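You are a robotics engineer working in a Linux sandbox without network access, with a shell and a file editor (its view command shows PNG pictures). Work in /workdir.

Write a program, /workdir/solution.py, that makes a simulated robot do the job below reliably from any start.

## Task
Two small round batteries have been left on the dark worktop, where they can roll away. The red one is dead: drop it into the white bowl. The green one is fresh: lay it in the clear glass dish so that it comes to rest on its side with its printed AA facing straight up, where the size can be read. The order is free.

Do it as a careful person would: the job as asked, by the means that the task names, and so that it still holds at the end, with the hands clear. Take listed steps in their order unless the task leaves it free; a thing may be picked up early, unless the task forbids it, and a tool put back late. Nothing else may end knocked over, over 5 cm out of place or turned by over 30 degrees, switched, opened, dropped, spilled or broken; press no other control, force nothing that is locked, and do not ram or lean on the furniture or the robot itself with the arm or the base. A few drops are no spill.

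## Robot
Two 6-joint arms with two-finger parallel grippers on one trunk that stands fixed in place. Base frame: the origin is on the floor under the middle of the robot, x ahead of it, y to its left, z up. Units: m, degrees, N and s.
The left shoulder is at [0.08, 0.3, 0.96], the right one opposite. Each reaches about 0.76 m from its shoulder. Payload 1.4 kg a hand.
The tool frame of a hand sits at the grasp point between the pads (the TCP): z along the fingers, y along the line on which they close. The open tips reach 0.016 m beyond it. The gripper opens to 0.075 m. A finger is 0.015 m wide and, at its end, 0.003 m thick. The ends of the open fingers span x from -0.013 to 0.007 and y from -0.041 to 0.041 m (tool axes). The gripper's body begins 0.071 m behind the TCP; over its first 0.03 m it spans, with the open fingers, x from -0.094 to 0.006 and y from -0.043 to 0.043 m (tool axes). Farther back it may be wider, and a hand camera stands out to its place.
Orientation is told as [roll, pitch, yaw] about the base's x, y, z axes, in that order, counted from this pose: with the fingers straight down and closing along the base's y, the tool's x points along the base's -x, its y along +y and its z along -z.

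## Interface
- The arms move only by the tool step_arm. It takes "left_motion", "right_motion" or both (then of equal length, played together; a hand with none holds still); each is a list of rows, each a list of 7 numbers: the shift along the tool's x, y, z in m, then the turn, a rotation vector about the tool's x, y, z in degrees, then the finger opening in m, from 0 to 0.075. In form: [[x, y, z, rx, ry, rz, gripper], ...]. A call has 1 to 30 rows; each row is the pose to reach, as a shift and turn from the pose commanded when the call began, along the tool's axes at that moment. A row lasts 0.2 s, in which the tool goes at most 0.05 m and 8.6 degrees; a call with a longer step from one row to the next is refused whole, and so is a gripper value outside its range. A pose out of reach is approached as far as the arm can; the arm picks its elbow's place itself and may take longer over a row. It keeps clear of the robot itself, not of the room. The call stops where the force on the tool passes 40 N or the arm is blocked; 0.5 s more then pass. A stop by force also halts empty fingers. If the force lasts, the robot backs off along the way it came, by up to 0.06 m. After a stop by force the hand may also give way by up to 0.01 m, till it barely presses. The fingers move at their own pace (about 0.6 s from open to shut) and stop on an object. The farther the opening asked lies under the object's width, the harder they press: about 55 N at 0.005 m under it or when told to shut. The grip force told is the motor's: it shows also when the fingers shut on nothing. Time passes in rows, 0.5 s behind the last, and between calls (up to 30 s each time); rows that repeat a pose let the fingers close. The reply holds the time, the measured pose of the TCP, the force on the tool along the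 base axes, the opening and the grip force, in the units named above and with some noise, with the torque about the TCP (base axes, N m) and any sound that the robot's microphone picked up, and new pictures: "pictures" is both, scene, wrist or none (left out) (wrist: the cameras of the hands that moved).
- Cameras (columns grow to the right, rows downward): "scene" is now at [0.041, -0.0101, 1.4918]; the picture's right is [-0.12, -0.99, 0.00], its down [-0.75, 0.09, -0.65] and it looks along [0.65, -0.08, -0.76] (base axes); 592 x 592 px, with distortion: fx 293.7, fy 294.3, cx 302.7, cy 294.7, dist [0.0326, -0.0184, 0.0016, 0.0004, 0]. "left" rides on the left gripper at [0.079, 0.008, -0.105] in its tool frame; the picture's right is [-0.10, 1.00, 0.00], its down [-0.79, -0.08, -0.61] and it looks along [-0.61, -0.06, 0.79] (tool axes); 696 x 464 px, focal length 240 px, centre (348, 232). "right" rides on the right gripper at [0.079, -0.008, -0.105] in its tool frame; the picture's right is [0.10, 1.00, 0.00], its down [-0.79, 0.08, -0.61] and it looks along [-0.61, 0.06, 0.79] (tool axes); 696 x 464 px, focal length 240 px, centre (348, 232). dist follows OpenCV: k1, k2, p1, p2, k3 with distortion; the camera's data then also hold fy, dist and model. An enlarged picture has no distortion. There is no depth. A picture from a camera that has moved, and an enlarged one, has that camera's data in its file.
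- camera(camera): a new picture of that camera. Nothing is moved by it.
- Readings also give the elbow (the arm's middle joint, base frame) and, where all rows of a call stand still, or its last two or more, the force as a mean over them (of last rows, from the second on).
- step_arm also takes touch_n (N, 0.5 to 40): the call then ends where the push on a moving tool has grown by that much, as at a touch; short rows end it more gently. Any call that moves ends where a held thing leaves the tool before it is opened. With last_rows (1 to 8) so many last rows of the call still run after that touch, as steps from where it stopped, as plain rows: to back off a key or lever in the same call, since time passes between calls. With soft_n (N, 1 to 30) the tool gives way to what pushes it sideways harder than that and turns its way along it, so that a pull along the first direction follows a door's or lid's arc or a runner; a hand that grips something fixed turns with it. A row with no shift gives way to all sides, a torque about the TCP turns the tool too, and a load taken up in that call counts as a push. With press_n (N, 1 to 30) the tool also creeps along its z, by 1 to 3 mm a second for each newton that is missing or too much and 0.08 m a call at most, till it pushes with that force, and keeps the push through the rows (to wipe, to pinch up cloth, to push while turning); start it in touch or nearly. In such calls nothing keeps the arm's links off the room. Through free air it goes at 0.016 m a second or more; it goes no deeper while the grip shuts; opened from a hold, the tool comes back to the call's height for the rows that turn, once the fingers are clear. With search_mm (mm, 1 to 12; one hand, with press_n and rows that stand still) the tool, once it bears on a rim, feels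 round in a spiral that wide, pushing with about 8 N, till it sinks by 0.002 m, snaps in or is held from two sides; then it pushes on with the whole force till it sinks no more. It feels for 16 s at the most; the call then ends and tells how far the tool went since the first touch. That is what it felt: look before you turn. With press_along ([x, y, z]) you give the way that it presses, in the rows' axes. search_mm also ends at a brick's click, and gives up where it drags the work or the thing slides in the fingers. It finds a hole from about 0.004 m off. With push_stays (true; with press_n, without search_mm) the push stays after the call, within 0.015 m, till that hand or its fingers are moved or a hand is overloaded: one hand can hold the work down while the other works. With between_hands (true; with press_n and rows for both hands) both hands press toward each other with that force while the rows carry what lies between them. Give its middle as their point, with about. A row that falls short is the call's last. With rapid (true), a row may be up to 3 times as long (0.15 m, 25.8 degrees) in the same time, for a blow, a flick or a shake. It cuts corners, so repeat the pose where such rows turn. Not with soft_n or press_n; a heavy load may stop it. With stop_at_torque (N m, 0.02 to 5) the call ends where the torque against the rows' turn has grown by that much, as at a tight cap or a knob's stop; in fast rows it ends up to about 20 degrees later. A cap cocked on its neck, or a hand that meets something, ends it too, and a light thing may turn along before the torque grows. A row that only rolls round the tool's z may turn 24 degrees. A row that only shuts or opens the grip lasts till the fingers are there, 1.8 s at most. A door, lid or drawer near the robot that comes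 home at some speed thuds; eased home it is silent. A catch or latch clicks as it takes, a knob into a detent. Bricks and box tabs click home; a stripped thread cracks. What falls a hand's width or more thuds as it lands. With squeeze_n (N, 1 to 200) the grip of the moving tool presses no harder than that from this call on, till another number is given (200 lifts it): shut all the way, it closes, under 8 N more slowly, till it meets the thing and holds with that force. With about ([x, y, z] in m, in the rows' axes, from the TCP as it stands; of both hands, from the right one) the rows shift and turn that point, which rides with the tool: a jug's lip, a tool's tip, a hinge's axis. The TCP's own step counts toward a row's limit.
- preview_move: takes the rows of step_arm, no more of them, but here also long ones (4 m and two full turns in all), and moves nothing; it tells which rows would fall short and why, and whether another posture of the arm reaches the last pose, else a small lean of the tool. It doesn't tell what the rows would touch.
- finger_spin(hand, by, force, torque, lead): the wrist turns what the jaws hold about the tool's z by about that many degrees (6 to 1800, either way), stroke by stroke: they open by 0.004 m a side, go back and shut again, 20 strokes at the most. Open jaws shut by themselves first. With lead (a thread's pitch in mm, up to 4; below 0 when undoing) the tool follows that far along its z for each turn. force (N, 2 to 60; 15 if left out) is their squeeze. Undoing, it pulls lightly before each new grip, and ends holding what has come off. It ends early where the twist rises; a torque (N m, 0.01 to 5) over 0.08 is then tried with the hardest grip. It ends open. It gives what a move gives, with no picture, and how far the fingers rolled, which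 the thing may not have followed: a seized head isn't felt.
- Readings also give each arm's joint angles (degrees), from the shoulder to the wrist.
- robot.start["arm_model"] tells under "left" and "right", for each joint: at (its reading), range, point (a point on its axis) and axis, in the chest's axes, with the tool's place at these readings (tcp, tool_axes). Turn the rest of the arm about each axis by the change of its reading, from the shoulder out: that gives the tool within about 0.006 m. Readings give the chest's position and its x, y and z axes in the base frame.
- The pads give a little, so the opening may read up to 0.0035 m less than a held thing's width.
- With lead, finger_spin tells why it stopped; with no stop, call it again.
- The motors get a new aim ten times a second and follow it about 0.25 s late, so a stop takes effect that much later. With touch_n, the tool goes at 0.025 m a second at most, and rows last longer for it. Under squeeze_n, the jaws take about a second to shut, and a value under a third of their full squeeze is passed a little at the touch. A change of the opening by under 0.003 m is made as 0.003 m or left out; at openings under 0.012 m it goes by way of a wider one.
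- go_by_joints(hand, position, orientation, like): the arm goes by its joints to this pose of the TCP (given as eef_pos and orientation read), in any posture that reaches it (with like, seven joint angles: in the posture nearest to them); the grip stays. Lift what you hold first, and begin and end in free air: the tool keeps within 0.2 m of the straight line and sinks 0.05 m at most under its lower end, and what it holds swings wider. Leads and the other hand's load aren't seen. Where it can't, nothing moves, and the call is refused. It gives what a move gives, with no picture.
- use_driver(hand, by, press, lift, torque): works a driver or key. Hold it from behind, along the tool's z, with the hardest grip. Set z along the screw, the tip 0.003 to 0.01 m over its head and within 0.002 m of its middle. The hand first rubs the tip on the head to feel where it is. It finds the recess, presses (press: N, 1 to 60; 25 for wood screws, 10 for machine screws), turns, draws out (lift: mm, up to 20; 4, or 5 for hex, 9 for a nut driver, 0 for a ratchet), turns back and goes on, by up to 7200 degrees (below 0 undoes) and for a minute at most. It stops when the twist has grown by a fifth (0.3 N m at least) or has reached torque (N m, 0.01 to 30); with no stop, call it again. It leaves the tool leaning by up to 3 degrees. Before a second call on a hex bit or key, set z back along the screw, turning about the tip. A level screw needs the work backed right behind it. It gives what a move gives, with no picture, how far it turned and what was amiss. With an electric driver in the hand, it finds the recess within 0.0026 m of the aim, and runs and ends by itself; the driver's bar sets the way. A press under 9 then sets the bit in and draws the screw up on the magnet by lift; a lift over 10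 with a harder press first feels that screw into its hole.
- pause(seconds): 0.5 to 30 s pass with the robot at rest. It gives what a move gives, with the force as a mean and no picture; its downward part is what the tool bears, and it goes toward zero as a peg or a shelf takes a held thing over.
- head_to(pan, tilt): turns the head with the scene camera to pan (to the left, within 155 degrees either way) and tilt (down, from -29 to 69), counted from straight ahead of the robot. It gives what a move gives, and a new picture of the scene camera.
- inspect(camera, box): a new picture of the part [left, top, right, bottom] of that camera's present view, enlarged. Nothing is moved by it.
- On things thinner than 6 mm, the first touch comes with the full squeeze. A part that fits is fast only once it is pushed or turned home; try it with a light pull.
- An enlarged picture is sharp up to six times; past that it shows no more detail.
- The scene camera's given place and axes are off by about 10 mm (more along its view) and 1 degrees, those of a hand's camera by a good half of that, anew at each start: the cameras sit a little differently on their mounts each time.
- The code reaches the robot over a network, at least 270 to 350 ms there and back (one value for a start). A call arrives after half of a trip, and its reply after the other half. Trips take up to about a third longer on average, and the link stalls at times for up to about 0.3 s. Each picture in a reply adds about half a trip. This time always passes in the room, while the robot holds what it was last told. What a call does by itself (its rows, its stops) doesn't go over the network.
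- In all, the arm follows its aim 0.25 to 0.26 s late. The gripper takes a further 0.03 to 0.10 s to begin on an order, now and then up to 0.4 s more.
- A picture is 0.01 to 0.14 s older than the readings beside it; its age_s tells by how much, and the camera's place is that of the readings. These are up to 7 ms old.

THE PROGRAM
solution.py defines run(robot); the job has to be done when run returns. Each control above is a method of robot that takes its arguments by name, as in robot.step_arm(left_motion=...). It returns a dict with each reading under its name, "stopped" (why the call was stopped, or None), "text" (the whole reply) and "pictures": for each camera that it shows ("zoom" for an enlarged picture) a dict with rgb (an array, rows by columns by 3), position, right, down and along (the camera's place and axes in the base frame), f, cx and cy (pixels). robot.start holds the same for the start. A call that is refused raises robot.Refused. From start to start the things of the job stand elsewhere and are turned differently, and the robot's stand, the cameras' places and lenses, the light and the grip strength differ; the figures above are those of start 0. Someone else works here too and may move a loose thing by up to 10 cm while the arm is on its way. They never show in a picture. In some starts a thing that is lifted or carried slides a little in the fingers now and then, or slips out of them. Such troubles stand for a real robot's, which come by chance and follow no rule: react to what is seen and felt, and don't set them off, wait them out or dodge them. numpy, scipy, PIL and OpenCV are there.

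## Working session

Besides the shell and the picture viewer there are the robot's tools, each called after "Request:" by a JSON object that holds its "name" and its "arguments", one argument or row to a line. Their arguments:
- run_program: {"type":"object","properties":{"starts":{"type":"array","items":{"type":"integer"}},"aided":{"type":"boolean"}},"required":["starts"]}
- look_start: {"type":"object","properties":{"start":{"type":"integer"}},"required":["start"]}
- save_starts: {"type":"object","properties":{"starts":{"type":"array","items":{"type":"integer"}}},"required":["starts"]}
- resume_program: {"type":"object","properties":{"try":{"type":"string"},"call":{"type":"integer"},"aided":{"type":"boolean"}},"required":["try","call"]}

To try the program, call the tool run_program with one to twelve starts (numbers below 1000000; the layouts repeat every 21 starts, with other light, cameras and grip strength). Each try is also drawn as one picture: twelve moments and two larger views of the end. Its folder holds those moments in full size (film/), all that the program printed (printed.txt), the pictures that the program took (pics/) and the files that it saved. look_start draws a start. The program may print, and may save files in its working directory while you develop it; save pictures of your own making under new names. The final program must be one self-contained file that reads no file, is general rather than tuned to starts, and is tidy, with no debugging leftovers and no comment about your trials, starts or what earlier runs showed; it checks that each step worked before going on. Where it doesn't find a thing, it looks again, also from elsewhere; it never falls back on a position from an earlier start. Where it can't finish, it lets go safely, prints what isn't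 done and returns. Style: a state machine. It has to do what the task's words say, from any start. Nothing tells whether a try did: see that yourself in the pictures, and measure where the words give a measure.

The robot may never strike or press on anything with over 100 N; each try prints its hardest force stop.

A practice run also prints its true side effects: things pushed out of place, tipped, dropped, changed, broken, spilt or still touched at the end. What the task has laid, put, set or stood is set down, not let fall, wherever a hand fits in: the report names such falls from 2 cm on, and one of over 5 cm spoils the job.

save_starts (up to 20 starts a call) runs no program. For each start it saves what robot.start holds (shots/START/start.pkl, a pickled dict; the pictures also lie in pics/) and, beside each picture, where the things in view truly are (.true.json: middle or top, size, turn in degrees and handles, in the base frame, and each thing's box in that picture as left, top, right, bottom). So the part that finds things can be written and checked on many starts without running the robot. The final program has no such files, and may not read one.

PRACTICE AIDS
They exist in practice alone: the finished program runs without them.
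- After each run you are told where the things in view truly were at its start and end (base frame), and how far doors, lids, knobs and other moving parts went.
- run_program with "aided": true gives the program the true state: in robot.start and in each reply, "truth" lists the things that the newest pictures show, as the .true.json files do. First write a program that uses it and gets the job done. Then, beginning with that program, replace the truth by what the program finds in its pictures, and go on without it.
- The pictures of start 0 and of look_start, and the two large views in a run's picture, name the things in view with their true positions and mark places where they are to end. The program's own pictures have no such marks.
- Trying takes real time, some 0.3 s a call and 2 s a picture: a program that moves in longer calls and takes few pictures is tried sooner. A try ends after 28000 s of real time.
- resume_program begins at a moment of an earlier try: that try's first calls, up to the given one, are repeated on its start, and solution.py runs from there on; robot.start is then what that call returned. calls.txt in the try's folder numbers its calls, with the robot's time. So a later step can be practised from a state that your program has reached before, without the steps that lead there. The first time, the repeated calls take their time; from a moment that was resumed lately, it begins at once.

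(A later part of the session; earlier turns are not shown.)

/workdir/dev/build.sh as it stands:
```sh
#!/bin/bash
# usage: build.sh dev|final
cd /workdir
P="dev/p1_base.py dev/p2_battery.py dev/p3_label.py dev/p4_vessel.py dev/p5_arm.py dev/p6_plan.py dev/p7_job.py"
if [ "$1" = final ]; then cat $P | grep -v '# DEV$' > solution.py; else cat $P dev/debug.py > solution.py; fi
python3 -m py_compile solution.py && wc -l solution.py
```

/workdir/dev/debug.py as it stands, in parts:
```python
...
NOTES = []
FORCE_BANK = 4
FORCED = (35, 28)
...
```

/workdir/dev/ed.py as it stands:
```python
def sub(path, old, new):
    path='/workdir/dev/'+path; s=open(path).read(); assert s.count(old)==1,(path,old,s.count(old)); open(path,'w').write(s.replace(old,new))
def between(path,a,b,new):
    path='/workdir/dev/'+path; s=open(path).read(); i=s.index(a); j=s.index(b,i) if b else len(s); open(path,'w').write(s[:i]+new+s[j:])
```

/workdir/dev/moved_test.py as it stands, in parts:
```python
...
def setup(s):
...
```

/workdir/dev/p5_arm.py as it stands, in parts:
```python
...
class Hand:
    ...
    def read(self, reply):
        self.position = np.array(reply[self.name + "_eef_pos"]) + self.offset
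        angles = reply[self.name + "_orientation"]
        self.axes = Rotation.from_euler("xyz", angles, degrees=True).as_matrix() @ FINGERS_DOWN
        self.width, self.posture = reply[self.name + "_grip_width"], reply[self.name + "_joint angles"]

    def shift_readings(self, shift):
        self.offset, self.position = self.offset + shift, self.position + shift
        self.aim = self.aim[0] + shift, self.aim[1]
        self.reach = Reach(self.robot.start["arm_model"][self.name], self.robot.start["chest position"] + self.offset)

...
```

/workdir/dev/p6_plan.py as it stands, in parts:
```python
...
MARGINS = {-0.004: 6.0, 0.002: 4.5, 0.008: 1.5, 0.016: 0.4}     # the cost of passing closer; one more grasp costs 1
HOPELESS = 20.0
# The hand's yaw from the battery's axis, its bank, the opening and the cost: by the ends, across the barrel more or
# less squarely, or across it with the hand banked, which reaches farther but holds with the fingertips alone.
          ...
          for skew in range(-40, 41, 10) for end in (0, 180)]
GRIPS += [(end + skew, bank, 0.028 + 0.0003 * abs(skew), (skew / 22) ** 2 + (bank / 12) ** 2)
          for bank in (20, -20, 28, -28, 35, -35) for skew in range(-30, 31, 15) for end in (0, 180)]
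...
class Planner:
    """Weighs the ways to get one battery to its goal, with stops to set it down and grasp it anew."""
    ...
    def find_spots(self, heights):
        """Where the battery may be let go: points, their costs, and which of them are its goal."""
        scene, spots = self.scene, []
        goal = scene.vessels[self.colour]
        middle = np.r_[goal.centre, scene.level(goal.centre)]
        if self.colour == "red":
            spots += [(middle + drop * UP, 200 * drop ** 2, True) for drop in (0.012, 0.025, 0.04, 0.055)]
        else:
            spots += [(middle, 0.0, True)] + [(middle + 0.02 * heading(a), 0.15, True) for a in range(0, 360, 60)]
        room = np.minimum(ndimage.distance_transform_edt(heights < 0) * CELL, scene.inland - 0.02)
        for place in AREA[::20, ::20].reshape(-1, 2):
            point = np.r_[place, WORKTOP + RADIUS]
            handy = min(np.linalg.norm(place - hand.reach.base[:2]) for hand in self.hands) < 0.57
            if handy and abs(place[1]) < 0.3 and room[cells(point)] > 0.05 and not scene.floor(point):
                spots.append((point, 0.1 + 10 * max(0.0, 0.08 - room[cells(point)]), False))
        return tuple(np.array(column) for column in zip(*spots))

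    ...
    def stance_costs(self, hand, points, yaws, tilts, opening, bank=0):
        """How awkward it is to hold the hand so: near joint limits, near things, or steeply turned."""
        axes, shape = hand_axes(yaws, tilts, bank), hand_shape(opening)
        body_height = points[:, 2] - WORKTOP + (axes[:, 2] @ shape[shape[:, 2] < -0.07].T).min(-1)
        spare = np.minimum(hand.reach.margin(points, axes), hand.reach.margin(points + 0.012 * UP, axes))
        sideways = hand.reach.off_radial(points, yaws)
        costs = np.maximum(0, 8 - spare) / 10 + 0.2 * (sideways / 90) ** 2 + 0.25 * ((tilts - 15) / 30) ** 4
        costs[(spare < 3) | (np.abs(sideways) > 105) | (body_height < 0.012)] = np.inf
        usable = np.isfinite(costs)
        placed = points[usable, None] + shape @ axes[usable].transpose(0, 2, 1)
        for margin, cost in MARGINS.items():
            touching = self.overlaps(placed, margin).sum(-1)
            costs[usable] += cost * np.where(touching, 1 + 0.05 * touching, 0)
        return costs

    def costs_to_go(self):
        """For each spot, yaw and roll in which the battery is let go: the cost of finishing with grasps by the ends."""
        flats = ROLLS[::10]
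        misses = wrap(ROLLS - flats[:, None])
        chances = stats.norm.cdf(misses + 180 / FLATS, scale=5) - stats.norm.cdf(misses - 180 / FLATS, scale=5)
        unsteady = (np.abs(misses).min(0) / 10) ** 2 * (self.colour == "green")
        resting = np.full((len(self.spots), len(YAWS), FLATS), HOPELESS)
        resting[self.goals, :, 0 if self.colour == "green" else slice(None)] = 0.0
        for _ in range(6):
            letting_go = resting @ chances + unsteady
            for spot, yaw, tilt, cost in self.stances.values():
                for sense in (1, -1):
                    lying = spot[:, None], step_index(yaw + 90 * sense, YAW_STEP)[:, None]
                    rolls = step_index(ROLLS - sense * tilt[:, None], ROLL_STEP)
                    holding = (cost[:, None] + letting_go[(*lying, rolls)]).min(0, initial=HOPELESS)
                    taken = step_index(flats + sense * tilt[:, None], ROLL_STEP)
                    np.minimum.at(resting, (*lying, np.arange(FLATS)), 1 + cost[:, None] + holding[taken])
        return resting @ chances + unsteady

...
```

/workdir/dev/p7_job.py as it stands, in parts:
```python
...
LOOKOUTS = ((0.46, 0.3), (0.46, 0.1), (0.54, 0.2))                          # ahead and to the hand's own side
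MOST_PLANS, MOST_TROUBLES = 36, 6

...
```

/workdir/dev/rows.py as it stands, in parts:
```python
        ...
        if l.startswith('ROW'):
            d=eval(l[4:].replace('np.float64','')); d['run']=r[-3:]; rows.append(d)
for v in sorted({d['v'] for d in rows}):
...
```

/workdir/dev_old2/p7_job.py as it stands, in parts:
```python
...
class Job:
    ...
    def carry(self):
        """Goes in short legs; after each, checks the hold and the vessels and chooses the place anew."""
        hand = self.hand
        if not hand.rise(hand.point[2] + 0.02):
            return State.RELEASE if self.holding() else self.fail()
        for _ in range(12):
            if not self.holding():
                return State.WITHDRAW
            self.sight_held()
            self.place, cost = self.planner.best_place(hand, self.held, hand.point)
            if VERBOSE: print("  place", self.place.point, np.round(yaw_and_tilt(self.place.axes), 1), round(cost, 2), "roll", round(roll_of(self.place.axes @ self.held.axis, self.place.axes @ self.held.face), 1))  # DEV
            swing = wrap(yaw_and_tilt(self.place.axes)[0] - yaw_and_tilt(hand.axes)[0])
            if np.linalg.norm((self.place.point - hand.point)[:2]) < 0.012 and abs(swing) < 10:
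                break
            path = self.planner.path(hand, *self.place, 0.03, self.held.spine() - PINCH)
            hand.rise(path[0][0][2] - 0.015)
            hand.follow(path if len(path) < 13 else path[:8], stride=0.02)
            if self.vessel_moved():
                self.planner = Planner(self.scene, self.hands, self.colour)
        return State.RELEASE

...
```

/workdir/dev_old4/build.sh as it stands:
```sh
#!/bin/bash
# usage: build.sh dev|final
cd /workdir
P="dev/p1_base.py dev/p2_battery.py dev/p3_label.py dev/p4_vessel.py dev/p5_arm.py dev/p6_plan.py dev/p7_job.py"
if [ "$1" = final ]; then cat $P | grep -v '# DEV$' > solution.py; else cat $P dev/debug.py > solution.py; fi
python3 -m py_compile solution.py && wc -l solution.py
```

```bash
cd /workdir; grep -E "^  grasp|NOTE|^  place|     roll|touched|== (RELEASE|PLAN)" runs/026_start308/log.txt | sed 's/np.float64//g' | awk '/== PLAN/{if(l)print l; l=""; next} /roll/&&!/place/{r=$2; next} /== RELEASE/{l=l" "p" REL"; next} /place/{p=$0; next} {l=l" | "substr($0,1,62)} END{print l}' | tr -s ' ' | cut -c1-260; grep -A2 "== PLAN" runs/026_start308/log.txt | grep truth | grep -v "0.565, 0.134" | awk '{print $2,$3,$4,$5}' | uniq | tail -16 | tr '\n' ';'
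```

```text
 | grasp None 20.0 7 | grasp ('right', 0, (38.57142857142858), 28, 0.028) 11.52 10
 | grasp ('left', 0, (36.0), -28, 0.028) 6.02 9
 | grasp ('left', 0, (36.0), -28, 0.028) 6.01 11 | NOTE BANKED red left [ 0. 36. -28.] 0.0139 | NOTE STOP stopped in row 10 (left hand): the held thing left t | NOTE LOST in carry
 | grasp ('left', -30, (33.42857142857143), 35, 0.037) 11.24 11 | NOTE BANKED red left [-30. 33. 35.] 0.0136 | NOTE STOP stopped in row 5 (left hand): the held thing left th | NOTE LOST in carry
 | grasp ('left', -15, (30.85714285714286), 28, 0.0325) 6.34 9 | NOTE BANKED red left [-15. 31. 28.] 0.0142 place [0.604 0.136 0.959] [-15. 30.9 0. ] 0.36 roll -28.7 REL
 | grasp ('right', 0, (30.85714285714286), 35, 0.028) 9.73 16 | NOTE BANKED green right [ 0. 31. 35.] 0.0136 | NOTE STOP stopped in row 1 (right hand): the held thing left t | NOTE LOST in carry
 | grasp ('right', 90, (23.142857142857146), 0, 0.068) 16.41 15 place [ 0.58 -0.12 0.912] [15. 43.7 0. ] 16.38 roll -152.7 REL | touched at 4.7 2
 | grasp ('right', 90, (25.714285714285715), 0, 0.068) 13.61 16 place [ 0.58 -0.12 0.912] [15. 43.7 0. ] 15.13 roll -133.7 REL | touched at 4.9 3
 | grasp ('right', 90, (25.714285714285715), 0, 0.068) 10.79 16 place [ 0.58 -0.12 0.912] [15. 36. 0.] 10.78 roll -121.4 REL | touched at 3.3 2
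 | grasp ('right', 90, (25.714285714285715), 0, 0.068) 9.03 16 place [ 0.58 -0.12 0.912] [15. 43.7 0. ] 9.58 roll -102.8 REL | touched at 6.7 5
 | grasp ('right', 90, (23.142857142857146), 0, 0.068) 7.58 17 place [ 0.58 -0.12 0.912] [15. 43.7 0. ] 7.11 roll -79.2 REL | touched at 5.1 5
 | grasp ('right', 90, (43.714285714285715), 0, 0.068) 12.85 17 | NOTE STOP stopped in row 5 (right hand): the held thing left t | NOTE LOST in carry
 | grasp ('right', 90, (43.714285714285715), 0, 0.068) 12.84 16 place [ 0.58 -0.08 0.912] [-15. 30.9 0. ] 12.62 roll -173.6 REL | touched at -2.3 2
 | grasp ('right', 90, (33.42857142857143), 0, 0.068) 6.48 15 place [ 0.58 -0.12 0.912] [15. 38.6 0. ] 6.18 roll -70.8 REL | touched at 3.7 2
 | grasp ('right', 90, (25.714285714285715), 0, 0.068) 6.45 15 place [ 0.58 -0.12 0.912] [15. 43.7 0. ] 6.35 roll -54.3 REL | touched at 8.0 5
 | grasp ('right', 90, (23.142857142857146), 0, 0.068) 4.09 16 place [ 0.58 -0.12 0.912] [15. 43.7 0. ] 3.15 roll -24.8 REL | touched at 4.2 2
 | grasp ('right', 90, (25.714285714285715), 0, 0.068) 2.66 16 place [ 0.58 -0.12 0.912] [15. 38.6 0. ] 2.65 roll -18.0 REL | touched at 2.6 2
 | grasp ('right', 90, (23.142857142857146), 0, 0.068) 2.31 17 place [ 0.636 -0.294 0.917] [-0. 43.7 0. ] 0.91 roll 2.7 REL | touched at 6.1 5
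 | grasp ('right', 90, (36.0), 0, 0.068) 2.47 15 place [ 0.62 -0.12 0.912] [15. 33.4 0. ] 2.69 roll 33.1 REL | touched at 1.6 2
 | grasp ('right', 90, (43.714285714285715), 0, 0.068) 2.35 16 place [ 0.616 -0.294 0.917] [-0. 23.1 0. ] 2.05 roll 14.0 REL | touched at -3.4 2

[0.517, -0.068, 0.912] -45.0;[0.523, -0.062, 0.912] -47.0;[0.558, -0.108, 0.912] -75.0;[0.555, -0.108, 0.912] -75.0;[0.557, -0.107, 0.912] -74.0;[0.555, -0.108, 0.912] -75.0;[0.557, -0.111, 0.912] -76.0;[0.555, -0.11, 0.912] -80.0;[0.548, -0.069, 0.912] -104.0;[0.555, -0.111, 0.912] -73.0;[0.556, -0.108, 0.912] -74.0;[0.556, -0.108, 0.912] -75.0;[0.554, -0.109, 0.912] -75.0;[0.613, -0.28, 0.917] -89.0;[0.591, -0.115, 0.912] -75.0;[0.586, -0.282, 0.917] -90.0;
```

```bash
cd /workdir; sed -i 's/^FORCE_BANK = 4/FORCE_BANK = 0/' dev/debug.py; dev/build.sh dev; cat > dev/roll_test.py <<'E'
import sys
src=open('/workdir/dev/moved_test.py').read().split("def one(s)")[0]
exec(src)
def one(s):
    hands,sc,hv=setup(s); b=sc.batteries['green']; sc.batteries['red']=None; out=[]
    for dx,dz in ((0.01,0),(-0.02,-0.02)):
        for h in hands: h.shift_readings(np.array([dx,0,dz]))
        t0=time.time(); pl=Planner(sc,hands,'green'); t=time.time()-t0
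        v=pl.values[~pl.goals][:,:,::10].min((0,1))
        out.append(f'spots {len(pl.spots)} worst {v.max():.1f} ({t:.1f}s)')
    return s,out
if __name__=='__main__':
    for r in Pool(2).imap(one,list(map(int,sys.argv[1:])) or range(21)): print(*r)
E
OMP_NUM_THREADS=1 python3 dev/roll_test.py
```

```text
1433 solution.py
0 ['spots 37 worst 6.5 (0.7s)', 'spots 32 worst 7.4 (0.4s)']
1 ['spots 37 worst 6.5 (0.7s)', 'spots 31 worst 7.7 (0.4s)']
2 ['spots 33 worst 6.3 (0.6s)', 'spots 31 worst 6.9 (0.5s)']
3 ['spots 30 worst 6.9 (0.5s)', 'spots 26 worst 8.1 (0.3s)']
4 ['spots 31 worst 6.5 (0.7s)', 'spots 30 worst 7.1 (0.5s)']
5 ['spots 42 worst 7.3 (0.8s)', 'spots 38 worst 8.6 (0.5s)']
6 ['spots 33 worst 6.4 (1.1s)', 'spots 30 worst 7.5 (0.5s)']
7 ['spots 31 worst 7.9 (0.4s)', 'spots 25 worst 9.3 (0.3s)']
8 ['spots 40 worst 6.0 (0.9s)', 'spots 38 worst 7.0 (0.6s)']
9 ['spots 34 worst 7.1 (0.5s)', 'spots 30 worst 8.3 (0.5s)']
10 ['spots 40 worst 6.5 (1.0s)', 'spots 37 worst 7.6 (0.7s)']
11 ['spots 41 worst 6.8 (0.9s)', 'spots 38 worst 7.9 (0.5s)']
12 ['spots 42 worst 6.0 (1.3s)', 'spots 40 worst 6.4 (0.7s)']
13 ['spots 45 worst 6.3 (1.1s)', 'spots 42 worst 7.3 (0.7s)']
14 ['spots 19 worst 10.4 (0.2s)', 'spots 15 worst 20.0 (0.2s)']
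15 ['spots 23 worst 10.4 (0.2s)', 'spots 18 worst 20.0 (0.2s)']
16 ['spots 40 worst 6.6 (1.0s)', 'spots 37 worst 7.7 (0.7s)']
17 ['spots 26 worst 6.9 (0.5s)', 'spots 24 worst 8.3 (0.3s)']
18 ['spots 30 worst 7.3 (0.4s)', 'spots 28 worst 8.5 (0.3s)']
19 ['spots 33 worst 7.4 (0.5s)', 'spots 28 worst 8.5 (0.3s)']
20 ['spots 24 worst 6.9 (0.4s)', 'spots 22 worst 8.7 (0.3s)']
```

```bash
cd /workdir/dev; python3 - <<'E'
from ed import *
sub('p6_plan.py','HOPELESS = 20.0\n','CRAMPED, HOPELESS = 16.0, 32.0          # costs at which a hand\'s stance, and a whole plan, are given up\n')
sub('p6_plan.py','AREA[::20, ::20]','AREA[::10, ::20]')
sub('p6_plan.py','        for _ in range(6):\n            letting_go','        for _ in range(12):\n            letting_go')
sub('p6_plan.py','''            costs[usable] += cost * np.where(touching, 1 + 0.05 * touching, 0)
        return costs
''','''            costs[usable] += cost * np.where(touching, 1 + 0.05 * touching, 0)
        return np.where(costs < CRAMPED, costs, np.inf)
''')
sub('p7_job.py','MOST_PLANS, MOST_TROUBLES = 36, 6','MOST_PLANS, MOST_TROUBLES = 44, 6')
E
cd ..; dev/build.sh dev; OMP_NUM_THREADS=1 python3 dev/roll_test.py 0 7 12 14 15 17
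```

```text
1433 solution.py
0 ['spots 71 worst 6.5 (1.6s)', 'spots 63 worst 7.3 (1.0s)']
7 ['spots 55 worst 7.9 (1.2s)', 'spots 47 worst 8.8 (0.7s)']
12 ['spots 72 worst 5.8 (2.8s)', 'spots 68 worst 6.3 (1.6s)']
14 ['spots 33 worst 9.3 (0.4s)', 'spots 27 worst 11.4 (0.3s)']
15 ['spots 42 worst 9.3 (0.5s)', 'spots 33 worst 12.7 (0.3s)']
17 ['spots 50 worst 6.8 (1.4s)', 'spots 46 worst 8.0 (0.8s)']
```

```bash
cd /workdir/dev; python3 - <<'E'
from ed import *
sub('p6_plan.py','CRAMPED, HOPELESS = 16.0, 32.0','CRAMPED, HOPELESS = 19.0, 32.0')
sub('p6_plan.py','(skew / 22) ** 2 + (bank / 12) ** 2)','1 + (skew / 22) ** 2 + (bank / 12) ** 2)')
E
cd ..; dev/build.sh final; diff /tmp/final_v3.py solution.py | grep '^>' | cut -c3-; awk 'length>120' solution.py; python3 -m pyflakes solution.py 2>/dev/null; grep -n -E "VERBOSE|note\(|FORCE" solution.py
```

```text
1365 solution.py
def hand_axes(yaw, tilt, bank=0.0):
    """Tool axes: a positive tilt lowers the hand camera, and a bank slopes the closing line."""
    yaw, tilt, bank = np.broadcast_arrays(yaw, tilt, bank)
    angles = np.stack([yaw, bank, -tilt], -1).reshape(-1, 3)
    axes = Rotation.from_euler("ZXY", angles, degrees=True).as_matrix() @ FINGERS_DOWN
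def hand_angles(axes):
    yaw, bank, pitch = Rotation.from_matrix(axes @ FINGERS_DOWN).as_euler("ZXY", degrees=True)
    return np.array([yaw, -pitch, bank])
        return np.minimum(to_limits, (joints[..., 2] - self.zero[2] - 10) / 2)
    def lean_in(self, point, axes, spare=4.5):
        start, first, last = self.point, hand_angles(self.axes), hand_angles(axes)
        swing = (self.reach.off_radial(point, last[0]) - self.reach.off_radial(start, first[0])
        change = np.r_[swing, (last - first)[1:]]
        count = int(max(np.linalg.norm(point - start) / 0.018, np.abs(change).max() / 5)) + 2
        return start + np.outer(shares, point - start), hand_axes(*(first + np.outer(shares, change)).T)
        risen = not len(lifts) or self.follow([self.reach.lean_in(point + lift * UP, axes) for lift in lifts])
        """The camera's whole picture, or the part around a point, aimed anew if the hand has drifted."""
            return self.view(self.robot.camera(camera=self.name)["pictures"][self.name])
        for _ in range(3):
            aimed_from = self.position
            pixel = self.camera.project(self.axes.T @ (point - aimed_from) - self.camera_error)
            reply = self.robot.inspect(camera=self.name, box=zoom_box(pixel, self.camera.size, 3))
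            view = self.view(reply["pictures"]["zoom"])
            if np.linalg.norm(self.position - aimed_from) < 0.008:
                break
        return view

    def view(self, picture):
        """The picture with its camera's corrected place; the hand's pose is read from it as well."""
CRAMPED, HOPELESS = 19.0, 32.0          # costs at which a hand's stance, and a whole plan, are given up
# The hand's yaw from the battery's axis, its bank, the opening and the cost: by the ends, across the barrel more or
# less squarely, or across it with the hand banked, which reaches farther but holds with the fingertips alone.
GRIPS = [(90, 0, WIDE, 0.0), (-90, 0, WIDE, 0.0), (0, 0, SLIM, 1.0), (180, 0, SLIM, 1.0)]
GRIPS += [(end + skew, 0, NARROW + 0.0003 * abs(skew), (skew / 22) ** 2)
GRIPS += [(end + skew, bank, 0.028 + 0.0003 * abs(skew), 1 + (skew / 22) ** 2 + (bank / 12) ** 2)
          for bank in (20, -20, 28, -28, 35, -35) for skew in range(-30, 31, 15) for end in (0, 180)]
Grasp = namedtuple("Grasp", "hand turn tilt bank opening")
def headroom(grasp):
    """How far the lower fingertip of a banked hand keeps PINCH above a lying battery's axis."""
    return max(0.0, -(hand_shape(grasp.opening) @ hand_axes(0, grasp.tilt, grasp.bank)[2]).min() - RADIUS)


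        for place in AREA[::10, ::20].reshape(-1, 2):
    def stance_costs(self, hand, points, yaws, tilts, opening, bank=0):
        axes, shape = hand_axes(yaws, tilts, bank), hand_shape(opening)
        body_height = points[:, 2] - WORKTOP + (axes[:, 2] @ shape[shape[:, 2] < -0.07].T).min(-1)
        costs[(spare < 3) | (np.abs(sideways) > 105) | (body_height < 0.012)] = np.inf
        placed = points[usable, None] + shape @ axes[usable].transpose(0, 2, 1)
            touching = self.overlaps(placed, margin).sum(-1)
        return np.where(costs < CRAMPED, costs, np.inf)
        for _ in range(12):
            for swing, bank, opening, grip_cost in GRIPS:
                costs = self.stance_costs(hand, points, yaws, TILTS, opening, bank) + grip_cost
                for tilt, axes, cost in zip(TILTS, hand_axes(yaws, TILTS, bank), costs):
                            best, least = Grasp(hand, swing, tilt, bank, opening), cost
MOST_PLANS, MOST_TROUBLES = 44, 6
        if not hand.follow(self.planner.path(hand, *self.grasp_pose(expected, 0.075), 0.085)):
            target, axes = self.grasp_pose(battery, lift)
        yaw, tilt, self.slant = hand_angles(hand.axes)
        self.shut()
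        self.origin = self.place = Place(battery.centre, hand_axes(yaw, tilt, self.chosen.bank))
        A battery that sits at the fingertips is put down as soon as can be, to be taken afresh.
            haste = 20.0 if loose or self.chosen.bank else 0.5
            self.place, cost = self.planner.best_place(hand, self.held, hand.point, haste)
            swing = wrap(hand_angles(self.place.axes) - hand_angles(hand.axes))[:2]
    def grasp_pose(self, battery, lift):
        """The point and tool axes `lift` above the chosen grasp; the way down is square to the closing line."""
        grasp = self.chosen
        axes = hand_axes(bearing(battery.axis) + grasp.turn, grasp.tilt, grasp.bank)
        upward = UP - axes[2, 1] * axes[:, 1]
        if grasp.opening == WIDE:
        return battery.centre + (lift + headroom(grasp)) * upward / upward[2], axes

    def shut(self):
        """Shuts the fingers. A banked hand sinks as they narrow, so that its lower fingertip stays on the floor."""
        hand = self.hand
        if self.chosen.bank:
            for opening in np.linspace(hand.opening, 2 * RADIUS + 0.003, 4):
                hand.opening = opening
                hand.nudge(-0.004 * UP, stride=0.002)
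        else:
            hand.steady()
        hand.grip(0.0, squeeze_n=7 if self.chosen.bank else 15)
        hand.grip(0.0)
```

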